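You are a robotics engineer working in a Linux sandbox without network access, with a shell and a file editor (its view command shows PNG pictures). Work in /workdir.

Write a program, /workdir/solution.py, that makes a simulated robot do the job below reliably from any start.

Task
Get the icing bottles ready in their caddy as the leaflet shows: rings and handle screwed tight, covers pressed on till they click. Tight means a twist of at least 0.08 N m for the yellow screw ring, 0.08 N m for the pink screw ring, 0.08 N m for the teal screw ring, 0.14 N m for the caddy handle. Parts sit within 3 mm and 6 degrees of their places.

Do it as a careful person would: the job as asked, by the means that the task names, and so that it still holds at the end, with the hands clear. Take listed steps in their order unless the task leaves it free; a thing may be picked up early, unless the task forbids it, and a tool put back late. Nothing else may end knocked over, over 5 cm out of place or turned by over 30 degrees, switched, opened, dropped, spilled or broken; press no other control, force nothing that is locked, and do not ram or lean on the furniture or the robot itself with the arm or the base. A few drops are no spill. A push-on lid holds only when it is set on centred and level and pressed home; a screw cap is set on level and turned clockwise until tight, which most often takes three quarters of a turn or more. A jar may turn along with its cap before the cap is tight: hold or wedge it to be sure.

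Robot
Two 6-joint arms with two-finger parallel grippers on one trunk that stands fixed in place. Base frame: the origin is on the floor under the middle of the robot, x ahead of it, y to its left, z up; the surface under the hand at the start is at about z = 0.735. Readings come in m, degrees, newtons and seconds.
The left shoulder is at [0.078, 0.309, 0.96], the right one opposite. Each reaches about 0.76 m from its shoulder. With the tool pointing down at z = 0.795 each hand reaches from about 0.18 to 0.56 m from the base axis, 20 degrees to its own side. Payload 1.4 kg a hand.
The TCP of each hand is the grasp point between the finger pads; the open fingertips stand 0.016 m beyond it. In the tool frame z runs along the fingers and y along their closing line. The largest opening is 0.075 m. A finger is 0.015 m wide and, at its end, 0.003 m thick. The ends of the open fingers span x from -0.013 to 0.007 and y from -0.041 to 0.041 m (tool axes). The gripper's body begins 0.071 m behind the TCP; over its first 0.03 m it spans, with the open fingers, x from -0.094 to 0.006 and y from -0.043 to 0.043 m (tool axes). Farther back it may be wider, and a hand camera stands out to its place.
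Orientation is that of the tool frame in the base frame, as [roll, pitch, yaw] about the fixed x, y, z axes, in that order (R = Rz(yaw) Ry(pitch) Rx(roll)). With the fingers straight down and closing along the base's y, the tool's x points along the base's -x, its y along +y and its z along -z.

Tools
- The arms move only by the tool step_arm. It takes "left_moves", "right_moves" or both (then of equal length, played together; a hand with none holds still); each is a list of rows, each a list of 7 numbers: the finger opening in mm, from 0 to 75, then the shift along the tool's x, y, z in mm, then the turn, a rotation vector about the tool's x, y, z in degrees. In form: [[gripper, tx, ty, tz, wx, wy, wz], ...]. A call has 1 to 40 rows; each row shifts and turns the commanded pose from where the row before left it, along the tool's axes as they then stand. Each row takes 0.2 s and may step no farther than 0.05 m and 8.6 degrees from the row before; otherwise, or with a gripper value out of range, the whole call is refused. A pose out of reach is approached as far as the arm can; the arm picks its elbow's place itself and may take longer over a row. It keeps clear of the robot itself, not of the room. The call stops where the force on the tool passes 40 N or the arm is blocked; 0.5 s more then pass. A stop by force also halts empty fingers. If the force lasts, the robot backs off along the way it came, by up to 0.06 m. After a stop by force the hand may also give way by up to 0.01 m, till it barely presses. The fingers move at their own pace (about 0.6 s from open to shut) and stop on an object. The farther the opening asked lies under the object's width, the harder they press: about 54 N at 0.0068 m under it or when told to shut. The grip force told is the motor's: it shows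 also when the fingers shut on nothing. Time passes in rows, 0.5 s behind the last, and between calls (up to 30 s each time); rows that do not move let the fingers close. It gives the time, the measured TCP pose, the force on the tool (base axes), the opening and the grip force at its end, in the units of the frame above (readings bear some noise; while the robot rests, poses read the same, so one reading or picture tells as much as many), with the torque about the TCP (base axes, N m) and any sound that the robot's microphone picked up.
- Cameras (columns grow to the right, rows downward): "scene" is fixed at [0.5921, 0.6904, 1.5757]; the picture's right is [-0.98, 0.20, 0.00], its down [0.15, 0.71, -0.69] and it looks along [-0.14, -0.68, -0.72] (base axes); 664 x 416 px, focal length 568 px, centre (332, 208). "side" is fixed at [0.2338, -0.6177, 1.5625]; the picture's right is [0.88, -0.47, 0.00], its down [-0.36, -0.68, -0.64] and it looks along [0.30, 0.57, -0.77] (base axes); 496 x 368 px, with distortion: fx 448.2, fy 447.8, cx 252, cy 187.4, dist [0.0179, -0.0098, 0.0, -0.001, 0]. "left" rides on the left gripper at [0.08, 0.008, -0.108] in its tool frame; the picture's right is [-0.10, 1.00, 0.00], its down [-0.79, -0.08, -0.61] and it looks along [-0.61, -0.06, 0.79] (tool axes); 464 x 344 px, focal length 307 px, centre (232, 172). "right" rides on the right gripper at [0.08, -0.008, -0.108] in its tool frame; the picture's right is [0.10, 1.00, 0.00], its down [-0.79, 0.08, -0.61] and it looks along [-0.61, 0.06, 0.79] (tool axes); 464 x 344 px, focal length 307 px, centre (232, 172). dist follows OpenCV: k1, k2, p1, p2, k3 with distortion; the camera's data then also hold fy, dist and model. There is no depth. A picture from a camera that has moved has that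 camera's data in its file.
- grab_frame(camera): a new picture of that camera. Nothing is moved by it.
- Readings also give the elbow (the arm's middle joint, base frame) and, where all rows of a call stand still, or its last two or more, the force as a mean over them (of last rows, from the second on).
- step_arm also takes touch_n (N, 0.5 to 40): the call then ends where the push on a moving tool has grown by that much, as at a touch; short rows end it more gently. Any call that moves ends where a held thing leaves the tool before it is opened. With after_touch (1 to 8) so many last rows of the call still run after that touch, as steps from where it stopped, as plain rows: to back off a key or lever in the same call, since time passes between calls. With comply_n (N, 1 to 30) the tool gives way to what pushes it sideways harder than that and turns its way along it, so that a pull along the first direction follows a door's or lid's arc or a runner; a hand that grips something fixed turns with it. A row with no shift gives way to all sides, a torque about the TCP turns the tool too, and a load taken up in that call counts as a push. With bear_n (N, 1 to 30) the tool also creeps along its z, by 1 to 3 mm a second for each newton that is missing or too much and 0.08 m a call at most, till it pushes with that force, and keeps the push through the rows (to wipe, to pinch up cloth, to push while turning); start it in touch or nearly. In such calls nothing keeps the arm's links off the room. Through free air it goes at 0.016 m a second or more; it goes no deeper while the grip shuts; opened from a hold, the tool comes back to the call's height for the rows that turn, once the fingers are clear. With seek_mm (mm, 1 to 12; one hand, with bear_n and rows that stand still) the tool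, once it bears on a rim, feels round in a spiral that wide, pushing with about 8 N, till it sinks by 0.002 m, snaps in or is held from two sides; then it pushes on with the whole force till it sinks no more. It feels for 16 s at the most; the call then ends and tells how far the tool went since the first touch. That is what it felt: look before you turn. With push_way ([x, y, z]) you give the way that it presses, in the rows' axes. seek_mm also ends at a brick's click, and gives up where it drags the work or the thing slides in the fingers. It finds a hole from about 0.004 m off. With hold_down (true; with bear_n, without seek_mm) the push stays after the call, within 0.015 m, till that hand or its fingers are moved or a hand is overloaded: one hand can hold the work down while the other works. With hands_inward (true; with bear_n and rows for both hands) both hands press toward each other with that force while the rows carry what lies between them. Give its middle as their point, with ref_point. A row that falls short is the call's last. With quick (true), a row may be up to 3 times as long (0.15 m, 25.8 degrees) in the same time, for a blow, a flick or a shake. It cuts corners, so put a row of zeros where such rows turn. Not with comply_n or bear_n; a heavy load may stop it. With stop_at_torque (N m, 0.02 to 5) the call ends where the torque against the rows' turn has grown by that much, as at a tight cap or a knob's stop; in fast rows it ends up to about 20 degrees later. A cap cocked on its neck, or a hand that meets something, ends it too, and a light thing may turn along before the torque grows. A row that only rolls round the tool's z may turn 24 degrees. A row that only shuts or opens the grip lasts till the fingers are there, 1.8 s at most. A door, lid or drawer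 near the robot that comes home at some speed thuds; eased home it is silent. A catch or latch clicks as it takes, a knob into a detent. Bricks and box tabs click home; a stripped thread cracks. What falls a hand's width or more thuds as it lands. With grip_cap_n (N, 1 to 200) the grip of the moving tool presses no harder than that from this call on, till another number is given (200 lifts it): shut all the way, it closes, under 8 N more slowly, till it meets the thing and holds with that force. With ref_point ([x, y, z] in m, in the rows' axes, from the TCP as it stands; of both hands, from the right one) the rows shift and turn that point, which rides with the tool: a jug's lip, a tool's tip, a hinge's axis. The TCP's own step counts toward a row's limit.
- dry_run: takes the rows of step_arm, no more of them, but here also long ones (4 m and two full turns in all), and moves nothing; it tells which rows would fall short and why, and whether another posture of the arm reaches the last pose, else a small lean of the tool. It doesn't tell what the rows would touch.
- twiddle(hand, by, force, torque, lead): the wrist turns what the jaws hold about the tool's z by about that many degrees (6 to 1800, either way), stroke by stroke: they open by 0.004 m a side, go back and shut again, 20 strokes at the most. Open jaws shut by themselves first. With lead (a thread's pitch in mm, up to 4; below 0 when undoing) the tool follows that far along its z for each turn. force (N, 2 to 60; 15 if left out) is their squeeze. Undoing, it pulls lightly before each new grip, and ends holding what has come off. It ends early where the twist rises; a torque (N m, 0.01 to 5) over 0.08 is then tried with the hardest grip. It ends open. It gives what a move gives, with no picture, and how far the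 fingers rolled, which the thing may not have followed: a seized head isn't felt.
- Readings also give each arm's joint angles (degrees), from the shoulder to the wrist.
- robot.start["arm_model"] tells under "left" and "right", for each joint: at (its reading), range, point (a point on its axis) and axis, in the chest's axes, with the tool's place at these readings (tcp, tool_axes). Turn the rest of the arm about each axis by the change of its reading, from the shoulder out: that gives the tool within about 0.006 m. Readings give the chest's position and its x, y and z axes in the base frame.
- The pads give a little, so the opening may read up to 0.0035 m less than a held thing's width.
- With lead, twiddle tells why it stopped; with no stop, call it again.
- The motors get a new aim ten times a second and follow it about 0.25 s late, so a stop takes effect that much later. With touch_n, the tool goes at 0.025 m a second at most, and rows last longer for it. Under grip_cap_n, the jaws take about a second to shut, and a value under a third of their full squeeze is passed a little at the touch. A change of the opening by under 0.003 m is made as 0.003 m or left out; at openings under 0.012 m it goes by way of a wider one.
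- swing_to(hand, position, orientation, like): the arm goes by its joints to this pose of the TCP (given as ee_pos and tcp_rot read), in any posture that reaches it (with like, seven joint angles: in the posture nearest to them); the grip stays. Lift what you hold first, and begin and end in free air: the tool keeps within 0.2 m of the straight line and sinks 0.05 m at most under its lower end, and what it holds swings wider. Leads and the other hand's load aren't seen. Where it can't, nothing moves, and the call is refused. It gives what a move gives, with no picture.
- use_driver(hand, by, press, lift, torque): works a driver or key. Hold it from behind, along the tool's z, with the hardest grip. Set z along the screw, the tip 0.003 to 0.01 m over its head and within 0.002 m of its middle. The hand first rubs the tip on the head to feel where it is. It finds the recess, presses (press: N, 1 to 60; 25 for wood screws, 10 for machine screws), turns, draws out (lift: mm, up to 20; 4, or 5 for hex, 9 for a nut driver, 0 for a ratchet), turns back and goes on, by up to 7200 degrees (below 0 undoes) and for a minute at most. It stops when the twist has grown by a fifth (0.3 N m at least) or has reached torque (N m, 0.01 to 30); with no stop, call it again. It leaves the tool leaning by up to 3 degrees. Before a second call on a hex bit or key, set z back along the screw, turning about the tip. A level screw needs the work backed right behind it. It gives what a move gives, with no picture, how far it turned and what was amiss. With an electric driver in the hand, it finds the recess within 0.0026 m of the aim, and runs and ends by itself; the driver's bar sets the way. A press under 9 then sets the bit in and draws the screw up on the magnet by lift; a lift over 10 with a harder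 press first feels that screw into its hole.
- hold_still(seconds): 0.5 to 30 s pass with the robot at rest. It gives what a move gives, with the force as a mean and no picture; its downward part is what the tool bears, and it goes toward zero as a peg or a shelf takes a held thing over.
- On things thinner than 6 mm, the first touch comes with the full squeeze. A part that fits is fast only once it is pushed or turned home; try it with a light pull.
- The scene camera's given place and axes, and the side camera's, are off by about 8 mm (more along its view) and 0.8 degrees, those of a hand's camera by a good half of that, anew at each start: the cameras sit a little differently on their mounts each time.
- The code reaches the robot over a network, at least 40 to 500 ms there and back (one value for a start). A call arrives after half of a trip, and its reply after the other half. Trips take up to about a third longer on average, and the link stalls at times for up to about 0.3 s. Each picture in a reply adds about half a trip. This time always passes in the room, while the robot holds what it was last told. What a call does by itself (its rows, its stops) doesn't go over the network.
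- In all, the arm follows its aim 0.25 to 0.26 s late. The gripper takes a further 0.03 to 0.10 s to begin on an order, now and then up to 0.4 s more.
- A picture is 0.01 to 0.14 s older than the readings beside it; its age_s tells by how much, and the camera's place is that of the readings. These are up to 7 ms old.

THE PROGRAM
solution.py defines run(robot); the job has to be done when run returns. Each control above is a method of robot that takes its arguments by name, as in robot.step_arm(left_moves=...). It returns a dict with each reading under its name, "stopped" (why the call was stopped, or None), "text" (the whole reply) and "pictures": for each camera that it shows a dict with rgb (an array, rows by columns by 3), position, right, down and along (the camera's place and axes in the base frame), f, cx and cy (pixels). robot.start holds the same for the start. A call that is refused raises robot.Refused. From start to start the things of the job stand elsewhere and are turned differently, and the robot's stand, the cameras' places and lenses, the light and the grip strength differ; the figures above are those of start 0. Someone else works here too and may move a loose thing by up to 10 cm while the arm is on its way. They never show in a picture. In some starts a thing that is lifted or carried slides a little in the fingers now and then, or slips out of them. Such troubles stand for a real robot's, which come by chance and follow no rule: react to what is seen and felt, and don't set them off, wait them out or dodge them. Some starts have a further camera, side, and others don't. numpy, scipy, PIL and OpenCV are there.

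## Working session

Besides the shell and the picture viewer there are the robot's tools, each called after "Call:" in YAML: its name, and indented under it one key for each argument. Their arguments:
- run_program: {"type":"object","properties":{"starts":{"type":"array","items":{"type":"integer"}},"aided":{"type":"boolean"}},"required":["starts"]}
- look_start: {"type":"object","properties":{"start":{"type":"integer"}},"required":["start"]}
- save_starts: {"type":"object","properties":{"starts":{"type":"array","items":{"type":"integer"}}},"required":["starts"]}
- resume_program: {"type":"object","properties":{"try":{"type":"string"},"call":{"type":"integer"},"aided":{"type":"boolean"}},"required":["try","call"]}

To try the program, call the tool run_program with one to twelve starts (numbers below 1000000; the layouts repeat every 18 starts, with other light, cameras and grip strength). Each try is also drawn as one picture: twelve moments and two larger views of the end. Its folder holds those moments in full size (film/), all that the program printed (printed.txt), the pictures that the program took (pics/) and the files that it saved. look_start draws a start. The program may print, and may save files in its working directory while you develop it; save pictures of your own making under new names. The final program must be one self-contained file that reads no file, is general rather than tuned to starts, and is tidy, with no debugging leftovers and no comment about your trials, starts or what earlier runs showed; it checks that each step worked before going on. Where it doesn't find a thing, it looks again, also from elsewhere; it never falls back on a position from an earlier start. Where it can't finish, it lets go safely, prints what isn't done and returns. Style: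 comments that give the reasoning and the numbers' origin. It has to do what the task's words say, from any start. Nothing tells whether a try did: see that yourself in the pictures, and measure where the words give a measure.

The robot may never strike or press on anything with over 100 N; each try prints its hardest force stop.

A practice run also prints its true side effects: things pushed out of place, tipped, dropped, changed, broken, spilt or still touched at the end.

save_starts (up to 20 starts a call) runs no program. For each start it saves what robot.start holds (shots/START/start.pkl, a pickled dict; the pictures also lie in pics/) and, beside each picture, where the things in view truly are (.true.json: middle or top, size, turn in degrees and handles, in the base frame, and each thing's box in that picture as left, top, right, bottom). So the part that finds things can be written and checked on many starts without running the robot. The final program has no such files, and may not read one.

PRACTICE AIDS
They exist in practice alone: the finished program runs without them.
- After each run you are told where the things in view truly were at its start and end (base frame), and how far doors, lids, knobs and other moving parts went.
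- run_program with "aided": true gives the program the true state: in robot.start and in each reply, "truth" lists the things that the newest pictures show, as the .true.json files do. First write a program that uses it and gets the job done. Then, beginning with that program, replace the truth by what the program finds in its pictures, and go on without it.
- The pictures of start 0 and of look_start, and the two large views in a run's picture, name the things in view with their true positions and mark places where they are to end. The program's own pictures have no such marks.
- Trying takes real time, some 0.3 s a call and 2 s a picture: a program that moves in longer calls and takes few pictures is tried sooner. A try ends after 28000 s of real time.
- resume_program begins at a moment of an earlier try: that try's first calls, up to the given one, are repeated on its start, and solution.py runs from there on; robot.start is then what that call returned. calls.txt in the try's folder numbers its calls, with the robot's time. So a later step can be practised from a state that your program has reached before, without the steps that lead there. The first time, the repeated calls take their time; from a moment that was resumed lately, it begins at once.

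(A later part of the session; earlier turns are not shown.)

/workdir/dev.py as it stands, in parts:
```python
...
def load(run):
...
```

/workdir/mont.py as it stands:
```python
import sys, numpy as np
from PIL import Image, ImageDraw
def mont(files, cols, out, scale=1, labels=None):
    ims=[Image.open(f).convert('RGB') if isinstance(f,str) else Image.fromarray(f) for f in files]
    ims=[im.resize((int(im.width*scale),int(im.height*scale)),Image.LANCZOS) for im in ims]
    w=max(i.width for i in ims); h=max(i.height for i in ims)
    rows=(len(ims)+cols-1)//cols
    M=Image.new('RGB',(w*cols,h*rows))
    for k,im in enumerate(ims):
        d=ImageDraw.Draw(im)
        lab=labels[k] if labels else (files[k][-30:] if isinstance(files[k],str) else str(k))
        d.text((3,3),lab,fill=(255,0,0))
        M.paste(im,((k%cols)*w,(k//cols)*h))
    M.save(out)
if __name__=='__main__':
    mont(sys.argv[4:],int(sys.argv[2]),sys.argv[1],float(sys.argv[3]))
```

View /workdir/tmp/p.png

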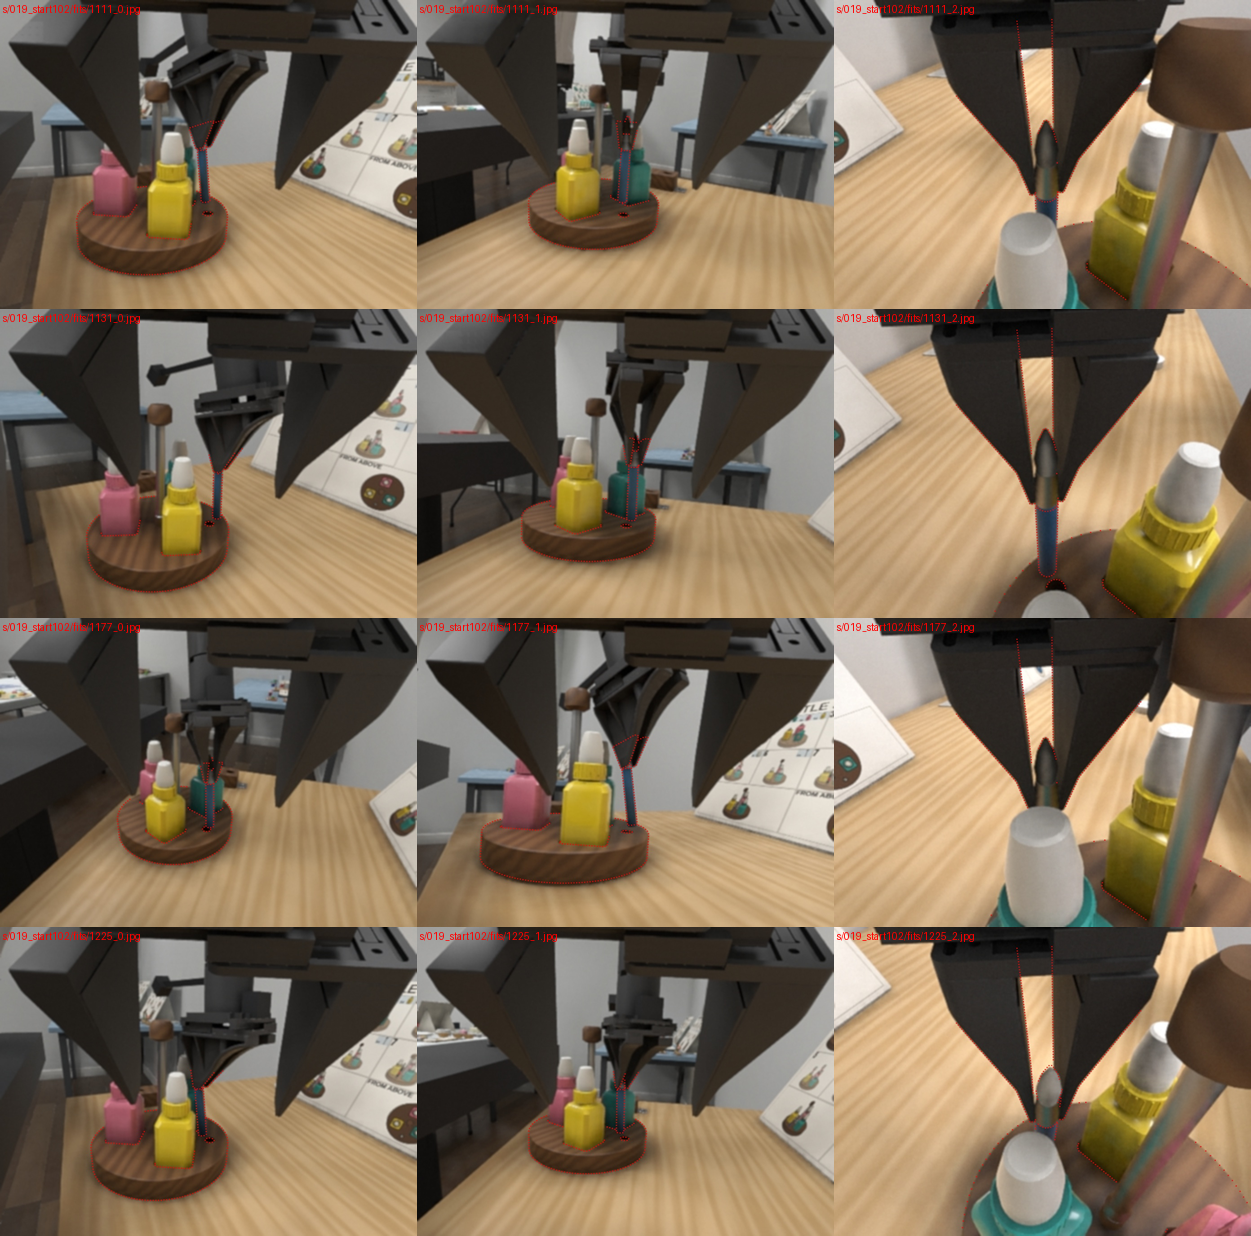

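```bash
cd /workdir && head -24 runs/019_start108/say.txt | cut -c1-220; echo; awk '/^== step 13/{p=1} p' runs/019_start107/say.txt | cut -c1-200 | head -12; echo; grep -B12 -A12 "TROUBLE" runs/019_start111/say.txt | cut -c1-220; cat > u13.py <<'EOF'
from dev import *
L=load('019_start107')
for x in L:
    if x[0] not in('note','refused') and 'out of reach' in x[2].get('text',''): print(x[2]['n'],len(x[1].get('right_moves',[])),x[2]['text'][:420],x[2]['right_joint angles'])
fs=sorted(glob.glob('runs/019_start108/fits/*'))[:4]+sorted(glob.glob('runs/019_start102/fits/*'))[:2]
mont(fs,3,'tmp/p.png',0.45)
EOF
python3 u13.py
```

```text
survey errors - - - - - - - - - - - - - - -
== step 0 pink bottle t 216 call 131
pick pink bottle left lean 36 cost 2.3 rest None
   fit@135 bot 0.05(151) fix [-0.0 -0.2 -0.1] | err -
TROUBLE the pink bottle is not where it was [None, None] -
  find pink bottle [('0.35', 0, array([642.5,  82.2, 785.9])), ('0.10', 1, array([671.3,  64.3, 757.0])), ('0.06', 1, array([676.6, 102.8, 757.0]))] -
pick pink bottle left lean 36 cost 2.4 rest None
   fit@154 bot 0.13(184) fix [-0.2 -0.6  0.0] | err -
TROUBLE the hand was stopped on its way to the pink bottle: stopped in row 7 (left hand): the arm was blocked (hand on something outside); the commanded pose is now the measured one ['stopped in row 7 (left hand): the ar
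pick pink bottle left lean 40 cost 2.4 rest None
   fit@161 bot 0.28(146) fix [-0.3  0.4 -1.3] | err -
   fit@163 bot 0.39(166) fix [-1.1  0.1 -1.6] | err -
   fit@165 bot 0.49(223) fix [-0.9  0.2 -1.2] | err -
  at [ 2.1 -1.6  5.3] [-2.9  0.2 -0.1]
  grip width 43.7 of 44.0 force 26.4
   fit@169 bot 0.51(227) fix [ 0.0 -0.0  0.0] | err -
  in hand [-5.1 -0.0 -3.5 -0.3 -0.7  0.4] width 43.7 0.50
  lead 3 [1.4 1.3 0.9 0.9]
  watch d 0.33 angle 60 az -127 elev 10 shown 1.00 arm 0.0 cost 5.8
  watch d 0.30 angle 87 az -87 elev 16 shown 1.00 arm 0.0 cost 4.3
   fit@182 bot 0.30(104)/0.55(104)/0.50(227) cad 0.38(370)/0.33(397)/0.30(44) fix [-0.4  0.0 -0.6] [ 0.1 -0.7  1.1] [ 1.4 -0.0  0.6] | err -
  in hand [-4.6  0.0 -4.1 -0.3 -1.2  0.3] width 43.7 0.46
  over [-2.7 -0.2 21.4 -1.2 -0.0 -0.2]
   fit@188 bot 0.50(102)/0.49(105)/0.35(226) cad 0.34(389)/0.36(355)/0.44(59) fix [ 0.4 -0.4  0.7] [-0.6  0.3 -0.1] [ 0.1 -0.9 -0.4] | err -

== step 13 brush t 2720 call 1068
pick brush left lean 16 cost 1.4 rest None
   fit@1071 bru 0.39(65) fix [0.2 0.5 0.2] | err -
   fit@1073 bru 0.37(70) fix [-0.2  0.1  0.0] | err -
   fit@1075 bru 0.23(92) fix [0.3 0.1 0.1] | err -
  at [-0.2  1.0  0.7] [-0.3 -0.3  0.7]
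   fit@1081 bru 0.43(96) fix [ 0.0  0.0 -0.0] | err -
  in hand [ 0.6 -0.3 -3.4 -1.5  0.7 -0.4] width 11.5 0.41
  lead 1 [inf 1.0]
  watch d 0.45 angle 67 az -128 elev 22 shown 1.00 arm 0.0 cost 6.1
  watch d 0.33 angle 71 az -88 elev 16 shown 1.00 arm 0.0 cost 5.1
TROUBLE the right arm was stopped on its way: None [None, None] -

   turn 1250 trail 0.3 M 0.04 twist 0.04 [0.1 0.4 0.7] - - 
   turn 1370 trail 0.5 M 0.05 twist 0.06 [-0.2  0.2  1.2] - - 
   turn 1490 trail 0.4 M 0.04 twist 0.05 [-0.4  0.6  1.1] - - 
   turn 1610 trail 0.5 M 0.04 twist 0.06 [-0.2  0.1  0.8] - - 
   turn 1655 trail 0.4 M 0.12 twist 0.09 [ 0.6 -1.0  1.1] - - 
   turn 1675 trail 0.5 M 0.04 twist 0.06 [ 0.4 -0.3 -0.1] - - 
   turn 1695 trail 0.6 M 0.09 twist 0.09 [-0.1  0.2 -0.6] - - 
   turn 1715 trail 1.0 M 0.14 twist 0.14 [0.0 0.6 0.4] - - 
   turn 1730 trail 2.2 M 0.35 twist 0.34 [-0.4  0.4 -0.1] - - 
   turn 1750 trail 1.2 M 0.10 twist 0.14 [-3.3 -0.1  1.6] - - 
   turn 1770 trail 1.2 M 0.10 twist 0.14 [-7.9  2.2 -0.5] - - 
   turn 1790 trail 0.4 M 0.16 twist 0.11 [-7.0  6.3 -1.6] - - 
TROUBLE turning the pink ring was stopped: stopped in row 7 (left hand): the held thing left the tool; the commanded pose is now the measured one ['stopped in row 7 (left hand): the held thing left the tool; the commande
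  regrip right lean 20 angle 120 cost 1.9
   fit@559 rin 0.30(103) bot 0.70(69) noz 0.48(51) fix [0.6 0.8 0.3] | err -
   fit@561 rin 0.32(108) bot 0.81(73) noz 0.48(55) fix [ 0.4  0.6 -0.2] | err -
   fit@563 rin 0.32(113) bot 0.73(88) noz 0.51(66) fix [ 0.5  0.1 -0.6] | err -
  at [-3.9 -1.6 -4.0] [ 0.7  1.0 -0.2]
  at [-0.3  1.1  2.4] [-3.1 -0.8  0.4]
   turn 1810 trail 2.4 M 0.39 twist 0.37 [ 0.1 -0.1  1.2] - - 
   turn 1830 trail 2.9 M 0.43 twist 0.43 [-0.5 -1.2  0.5] - - 
  watch d 0.30 angle 86 az 138 elev 16 shown 1.00 arm 0.0 cost 4.4
   fit@576 rin 0.33(53)/0.29(103) cad 0.54(93)/0.63(16) bot 0.49(37)/0.58(54) noz 0.47(34)/0.45(52) fix [-0.7 -0.2 -0.7] [ 0.0 -0.1  0.0] | err -
  final [-0.6  0.4 -0.6 -0.1  0.4 -0.0] 0.29 -
== step 7 teal ring t 1285 call 576
1092 14 time_s: 2789.5
left_ee_pos: [0.4196, -0.081, 0.8662]
left_tcp_rot: [-178.3, -26.2, 22.4]
left_contact_force: [0.5, -0.1, 0.5]
left_wrist_torque: [-0.01, 0.0, 0.0]
left_width: 0.0113
left_grip_force: 23.9
left_joint angles: [59.0, 58.8, 0.0, 51.1, 67.7, 116.2, -98.7]
left_elbow: [0.1861, 0.089, 1.097]
right_ee_pos: [0.3811, -0.275, 0.9051]
right_tcp_rot: [-179.9, 40.2, -102.2]
right_contact_force: [-2.3, 0.5, -1.0]
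ri [-8.8, 10.4, 0.0, 113.1, 53.5, 49.9, -85.5]
```

View /workdir/tmp/p.png

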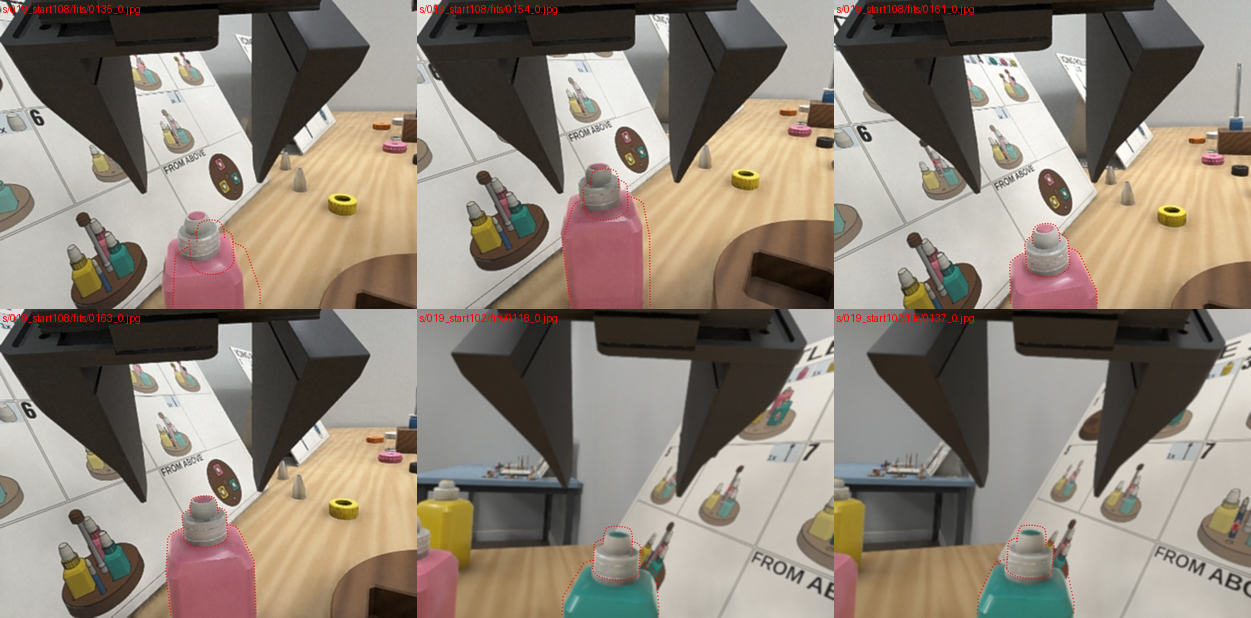

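```bash
cd /workdir && ls && wc -l src/*.py && cat mk.sh && ps aux | grep python | head
```

```text
__pycache__
a1.py
a2.py
a3.py
a4.py
a5.py
a6.py
a7.py
a8.py
ck.py
crop.py
data
dev.py
ed.py
fake.py
h1.py
h2.py
h3.py
h4.py
h5.py
h6.py
k1.py
k2.py
k3.py
k4.py
k5.py
mk.sh
mont.py
old
p0.py
p1.py
p2.py
p3.py
p4.py
p5.py
p6.py
p7.py
p8.py
p9.py
pics
plot.py
r1.py
r2.py
r3.py
r4.py
r5.py
r6.py
r7.py
r8.py
replay.py
runs
s1.py
s2.py
s3.py
s4.py
sh.py
shots
solution.py
src
start0
t1.py
tmp
truths.py
u1.py
u10.py
u11.py
u12.py
u13.py
u2.py
u3.py
u4.py
u5.py
u6.py
u7.py
u8.py
u9.py
v1.py
v2.py
v3.py
v4.py
v5.py
v6.py
v7.py
v8.py
v9.py
zoom.py
   157 src/a_geo.py
   369 src/b_vis.py
   299 src/c_arm.py
   177 src/d_room.py
   119 src/e_parts.py
    85 src/exp3.py
    18 src/exp4.py
    10 src/exp5.py
    38 src/exp6.py
    59 src/exp7.py
    69 src/exp8.py
   102 src/f_find.py
   222 src/g_survey.py
    11 src/go.py
   244 src/h_plan.py
   455 src/i_work.py
   124 src/j_job.py
    63 src/spy.py
  2621 total
#!/bin/sh
# mk.sh [dev files...]: builds solution.py
cd /workdir; cat src/[a-z]_*.py > solution.py; for f in "$@"; do cat src/$f.py >> solution.py; done; python3 -m py_compile solution.py && wc -l solution.py
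agent    10547  0.0  0.0   4320  2632 ?        S    08:54   0:00 grep python
```

```bash
cd /workdir && cat src/h_plan.py
```

```text
# ---------------------------------------------------------------- choosing how to hold a part

# Grips across each kind: how far along its axis, the part's width there (mm) and the point of the pads.
GRIPS = {
    "bottle": [(62, 44, DEEP)],
    "nozzle": [(12.5, 18, SHALLOW), (8, 18.1, TIP)],
    "ring": [(11.5, 32.4, SHALLOW), (4.5, 32.4, SHALLOW), (8, 32.4, TIP)],
    "cover": [(11.5, 24.3, SHALLOW), (5, 24.3, TIP), (17, 23.3, TIP), (23, 20, BRINK)],
    "handle": [(149, 29.8, SHALLOW), (149, 29.8, TIP), (105, 11.9, SHALLOW), (105, 11.9, TIP), (45, 11.9, TIP)],
    "brush": [(56, 11.6, SHALLOW), (78, 11.4, SHALLOW), (58, 11.6, TIP)],
}
# The rests in which a part may be put down on its way, to be taken anew.
WAY_RESTS = {"bottle": (0, 1), "nozzle": (0,), "ring": (0, 2), "cover": (0, 1), "handle": (0,), "brush": (1,)}
FINGER_GAP = 7 * MM
# Costs are about 1 for an easy pose and 4 for a tight one; putting a part down on the way costs this much more.
DETOUR = 2.5


def about(part, angles):
    """Clockwise turns about the upright through a part's middle."""
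    axis = shift(*part.middle)
    return axis @ turn(Z, -np.asarray(angles)) @ inv(axis)


def has_slid(arm):
    """Whether a small part has moved so far across its axis that the pads have it only by their edges."""
    slip = arm.load.parent.local[:3, 3] - PADS
    return arm.load.kind != "bottle" and norm(np.cross(slip, arm.in_hand[:3, Z])) > 5.5 * MM


class Holds:
    """Poses of the tool relative to a part, up to a turn about the part's axis, with the part's width between the pads."""

    def __init__(self, part, holder=None):
        holds = [(shift(0, 0, along * MM) @ leaning(0, lean), width * MM, pad)
                 for along, width, pad in GRIPS[part.kind] for lean in np.arange(-180, 180, 4) * DEG]
        if part.kind == "cover":
            # Held by its ends, a cover can be taken with the hand leaning across it.
            holds += [(shift(0, 0, part.length / 2) @ turn(X, math.pi / 2), part.length, pad) for pad in (TIP, BRINK)]
        holds = [(pose @ shift(*np.multiply(pad, -MM)), width, {TIP: 2, BRINK: 10}.get(pad, 0)) for pose, width, pad in holds]
        holds = [(pose, width, cost) for pose, width, cost in holds if gap_between(carried(pose, BODY_BALLS), part.balls) > 3 * MM
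                 and gap_between(carried(pose, finger_balls(width)), part.balls[part.balls[:, 3] > 0.75 * width]) > 3 * MM]
        if holder:
            # A part that is held as planned but for a few millimetres can go where it was planned to.
            planned = inv(shift(*PADS) @ part.local)
            slip = step_of(inv(shift(*PADS)) @ part.parent.local)
            near = norm(slip[:3]) < 6 * MM and norm(slip[3:]) < 12 * DEG
            holds += [(planned, holder.width, 8 if near else 60), (inv(holder.in_hand), holder.width, 0)]
        self.poses, self.width, self.cost = (np.array(column) for column in zip(*holds))
        self.shaky = (np.arange(len(holds)) >= len(holds) - 2) * bool(holder and has_slid(holder))
        self.square = part.kind == "bottle"


def pose_costs(arm, tools, widths, posts, lift):
    """How awkward each tool pose is, with the fingers open round a part; infinite if it can't be had or lifted from."""
    q = arm.chain.ik(tools)
    cost, room = np.full(len(q), np.inf), joint_room(q)
    rows = room > 2 * DEG
    room[rows] = np.minimum(room[rows], joint_room(arm.chain.ik(shift(0, 0, lift) @ tools[rows])) + DEG)
    for width in set(widths):
        rows = np.nonzero((room > 2 * DEG) & (widths == width))[0]
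        bulk, fingers = arm_balls(arm.chain, q[rows]), carried(tools[rows], finger_balls(width + 2 * FINGER_GAP))
        above = (height(bulk) > 2 * MM) & (height(fingers) > 0.5 * MM)
        rows, bulk, fingers = rows[above], bulk[above], fingers[above]
        gap = np.min([gap_to_posts(np.concatenate([bulk, fingers], 1), posts), height(bulk) + 2 * MM,
                      gap_to_posts(bulk, STAND) - 15 * MM], 0)
        lean = np.arccos(-tools[rows, Z, Z])
        cost[rows] = (np.where(gap > 2.5 * MM, 5 / (1 + (gap / (6 * MM)) ** 2), np.inf) + 3 / (1 + (room[rows] / (5 * DEG)) ** 2)
                      + (lean / (45 * DEG)) ** 2 + 8 * tools[rows, Z, Y] ** 2 + arm.aversion(q[rows]))
    return cost


class Grips:
    """Every way in which either arm can hold a part at each of some spots. local is the part's pose at a spot.

    A thorough search goes in finer steps, and lets the closing line slope by up to 41 degrees instead of 21.
    """

    def __init__(self, room, holds, spots, local, posts, lift, allowed=True, thorough=False):
        step, slope = (2, 0.66) if thorough else (10, 0.36)
        tools = local @ turn(Z, np.arange(0, 360, 90 if holds.square else step) * DEG) @ holds.poses[:, None]
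        self.hold, spin = np.nonzero((np.abs(tools[..., Z, Y]) < slope) & (tools[..., Z, Z] < 0.1) & np.reshape(allowed, (-1, 1)))
        self.spots, self.tools, self.holds = spots, tools[self.hold, spin], holds
        self.cost = self.costs_at(room, spots, posts, lift)

    def costs_at(self, room, spots, posts, lift):
        """The cost for each arm, spot and way, worked out a few thousand at a time to spare memory."""
        shape, widths = (len(spots), len(self.hold)), self.holds.width[self.hold]
        cost = np.zeros((2,) + shape)
        for first in range(0, cost[0].size, 4000):
            spot, way = np.divmod(np.arange(first, min(first + 4000, cost[0].size)), shape[1])
            cost[:, spot, way] = [pose_costs(arm, spots[spot] @ self.tools[way], widths[way], posts, lift) for arm in room.arms]
        return cost + self.holds.cost[self.hold] / 2

    def by_hold(self):
        """The least cost for each arm, spot and hold."""
        return np.stack([self.cost[..., self.hold == k].min(-1, initial=np.inf) for k in range(len(self.holds.width))], -1)

    def best(self, arm, hold, spot_costs=0):
        """The cost and the tool pose of the best way for one arm and hold, counting a further cost for each spot."""
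        cost = np.where(self.hold == hold, self.cost[arm] + np.reshape(spot_costs, (-1, 1)), np.inf)
        if not cost.size:
            return np.inf, None
        spot, way = np.unravel_index(cost.argmin(), cost.shape)
        return cost[spot, way], self.spots[spot] @ self.tools[way]


def free_spots(room, part, rest):
    """Spots in the open, within easy reach, for a part in one of its rests."""
    local, period = RESTS[part.kind][rest]
    cells = cells_in((0.27, -0.36), (0.63, 0.37), 0.03)
    gap = gap_to_posts(np.column_stack([cells, np.full(len(cells), 0.03)])[:, None], room.posts([part]))
    cells = cells[np.argsort(-gap + 0.02 * norm(cells[:, :2] - (0.42, 0)))[:140]]
    which, yaw = grid(np.arange(len(cells)), np.arange(0, max(period, 1), 15 if period < 360 else 20) * DEG)
    grip = apply(local, UP * GRIPS[part.kind][0][0] * MM)
    spots = shift(*cells[which].T) @ turn(Z, yaw) @ shift(*-grip[:2])
    balls = carried(spots @ local, part.balls)
    i, j = np.moveaxis(np.clip((balls[..., :2] - WORK_AREA[0]) / CELL, 0, np.array(room.free_table.shape) - 1).astype(int), -1, 0)
    good = (room.free_table[i, j] > balls[..., 3] + 0.02).all(1) & (gap_to_posts(balls, room.posts([part])) > 0.02)
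    # Of many spots a spread-out few will do.
    kept = np.unique(which[good])
    return spots[good & np.isin(which, kept[::math.ceil(len(kept) / 30) or 1])]


def way_stops(room, part, holds):
    return {rest: Grips(room, holds, free_spots(room, part, rest), RESTS[part.kind][rest][0], room.posts([part]), 0.015)
            for rest in WAY_RESTS[part.kind]}


class Plan:
    """The cheapest way from where a part is to its seat, if need be by way of places on the table.

    For a part that lies free it gives the arm, the tool's pose and the width to grip; for a held part the tool's pose
    at which to let go, and whether that is at the seat (rest is None) or on the table.
    """

    def __init__(self, room, part, seat):
        holder = next((arm for arm in room.arms if arm.load is part), None)
        holds = Holds(part, holder)
        final = seat.grips(room, holds)
        onward = final.by_hold()[:, 0]
        if holder:
            start = np.full(onward.shape, np.inf)
            start[room.arms.index(holder), -2:] = 0
        else:
            pull = 0.04 if part.kind == "brush" else 0.015
            beneath = seat.stack if part.rest is None else []
            # If there is no other way, a small part is taken askew: the closing pads turn it square.
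            for thorough, skew in [(False, 0), (True, 0)] + [(True, skew) for skew in (20, -20, 30, -30) if part.length < 0.04]:
                squared = about(part, skew * DEG) @ part.T
                here = Grips(room, holds, np.eye(4)[None], squared, room.posts([part] + beneath), pull, thorough=thorough)
                start = here.by_hold()[:, 0]
                if start.min() < (12 if thorough else 3):
                    break
        ends = [(final, 0, None)]
        if (start + onward).min() > DETOUR + 2.5:
            stops = way_stops(room, part, holds)
            costs = {rest: stop.by_hold() for rest, stop in stops.items()}
            for _ in range(3):
                values = {rest: (cost + onward[:, None]).min((0, 2)) + DETOUR for rest, cost in costs.items()}
                for rest, cost in costs.items():
                    onward = np.minimum(onward, (cost + values[rest][:, None]).min(1, initial=np.inf))
            ends += [(stops[rest], values[rest], rest) for rest in stops]
        self.cost = (start + onward).min()
        if np.isinf(self.cost):
            raise Trouble(f"no way was found to take the {part.name} to its place")
        index, hold = np.unravel_index((start + onward).argmin(), start.shape)
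        self.arm, self.width = room.arms[index], holds.width[hold]
        (_, self.tool), self.rest = min(((grips.best(index, hold, value), rest) for grips, value, rest in ends), key=lambda end: end[0][0])
        self.then = self.tool @ inv(holds.poses[hold])
        if not holder:
            self.tool = here.best(index, hold)[1]
            self.in_hand = inv(self.tool) @ squared


class PlanAside:
    """The easiest place on the table for a held part that is given up."""

    def __init__(self, room, arm):
        holds = Holds(arm.load, arm)
        ends = [(grips.best(room.arms.index(arm), len(holds.width) - 1), rest) for rest, grips in way_stops(room, arm.load, holds).items()]
        (cost, self.tool), self.rest = min(ends, key=lambda end: end[0][0])
        if np.isinf(cost):
            raise Trouble(f"no place was found to put the {arm.load.name} down")
        self.then = self.tool @ arm.in_hand


# For each kind, in mm over the foot of what bears it: where its foot comes to rest when it is set on, the top of what it
# has to be lowered past, and where the close fit begins.
LEVELS = {"bottle": (POCKET_FLOOR, CADDY_TOP, CADDY_TOP), "nozzle": (94, 102, 102), "ring": (92, 127.7, 95),
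          "cover": (100.5, 127.7, 108), "handle": (35.4, 42, 42), "brush": (POCKET_FLOOR, CADDY_TOP, CADDY_TOP)}
# The threads: how far they turn from being set on to their end (deg), and how far they draw the part down (mm).
THREADS = {"ring": (1695, 8.6), "handle": (1440, 5.4)}
FIRST_STROKE = 50 * DEG


class Seat(Frame):
    """Where a part belongs, on the caddy or on a bottle. It is lowered into it from depth above; the close fit begins at rim.

    stack is what stands beneath it. turned is how far the part has been screwed on, and pushed how much of that
    was against the thread's end. fast tells that it needs no more screwing or pressing.
    """

    def __init__(self, part, parent, at=(0, 0), stack=()):
        level, top, rim = np.multiply(LEVELS[part.kind], MM)
        super().__init__(shift(*np.multiply(at, MM), level), parent)
        self.part, self.depth, self.rim, self.stack = part, top - level, rim - level, list(stack)
        self.thread, self.travel = np.multiply(THREADS.get(part.kind, (0, 0)), (DEG, MM))
        self.turned, self.pushed, self.fast = 0.0, 0.0, False

    @property
    def filled(self):
        return self.part.parent is self

    def grips(self, room, holds):
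        """The fingers have to stay above the part's foot, and a hand near level can't be lined up by its wrist."""
        fingers = carried(holds.poses, finger_balls(0.02))
        upright = (-holds.poses[:, Z, Z] > (-0.1 if self.part.kind == "handle" else 0.4)) & (np.abs(holds.poses[:, Z, Y]) < 0.2)
        allowed = upright & ((fingers[..., Z] - fingers[..., 3]).min(1) > 0.5 * MM)
        posts, lift = room.posts([self.part] + self.stack), self.depth + 0.01
        grips = Grips(room, holds, self.T[None], np.eye(4), posts, lift, allowed)
        if self.thread:
            # What is screwed on gets its first turn in the same grip, so that the thread has it when the fingers open.
            turned = grips.costs_at(room, self.T @ turn(Z, -FIRST_STROKE * np.array([0.5, 1])), posts, 0)
            grips.cost = np.maximum(grips.cost, turned.max(1, keepdims=True))
        grips.cost += 12 * holds.shaky[grips.hold]
        return grips


def seats_in_order(parts):
    """The leaflet's steps: bottles, nozzles, rings, covers, handle, brush. Nozzles and covers fit any bottle."""
    kinds = {kind: [part for part in parts if part.kind == kind] for kind in RESTS}
    caddy, bottles = kinds["caddy"][0], {part.colour: part for part in kinds["bottle"]}
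    # The far bottle is served first, while nothing yet stands on those before it.
    colours = sorted(bottles, key=lambda colour: -apply(caddy.T, np.r_[POCKETS[colour], 0] * MM)[X])
    seats = [Seat(bottles[colour], caddy, POCKETS[colour]) for colour in colours]
    stacks = [[bottles[colour]] for colour in colours]
    for layer in (kinds["nozzle"], sorted(kinds["ring"], key=lambda ring: colours.index(ring.colour)), kinds["cover"]):
        for part, stack in zip(layer, stacks):
            seats.append(Seat(part, stack[0], stack=stack))
            stack.append(part)
    return seats + [Seat(kinds["handle"][0], caddy), Seat(kinds["brush"][0], caddy, BRUSH_HOLE)]
```

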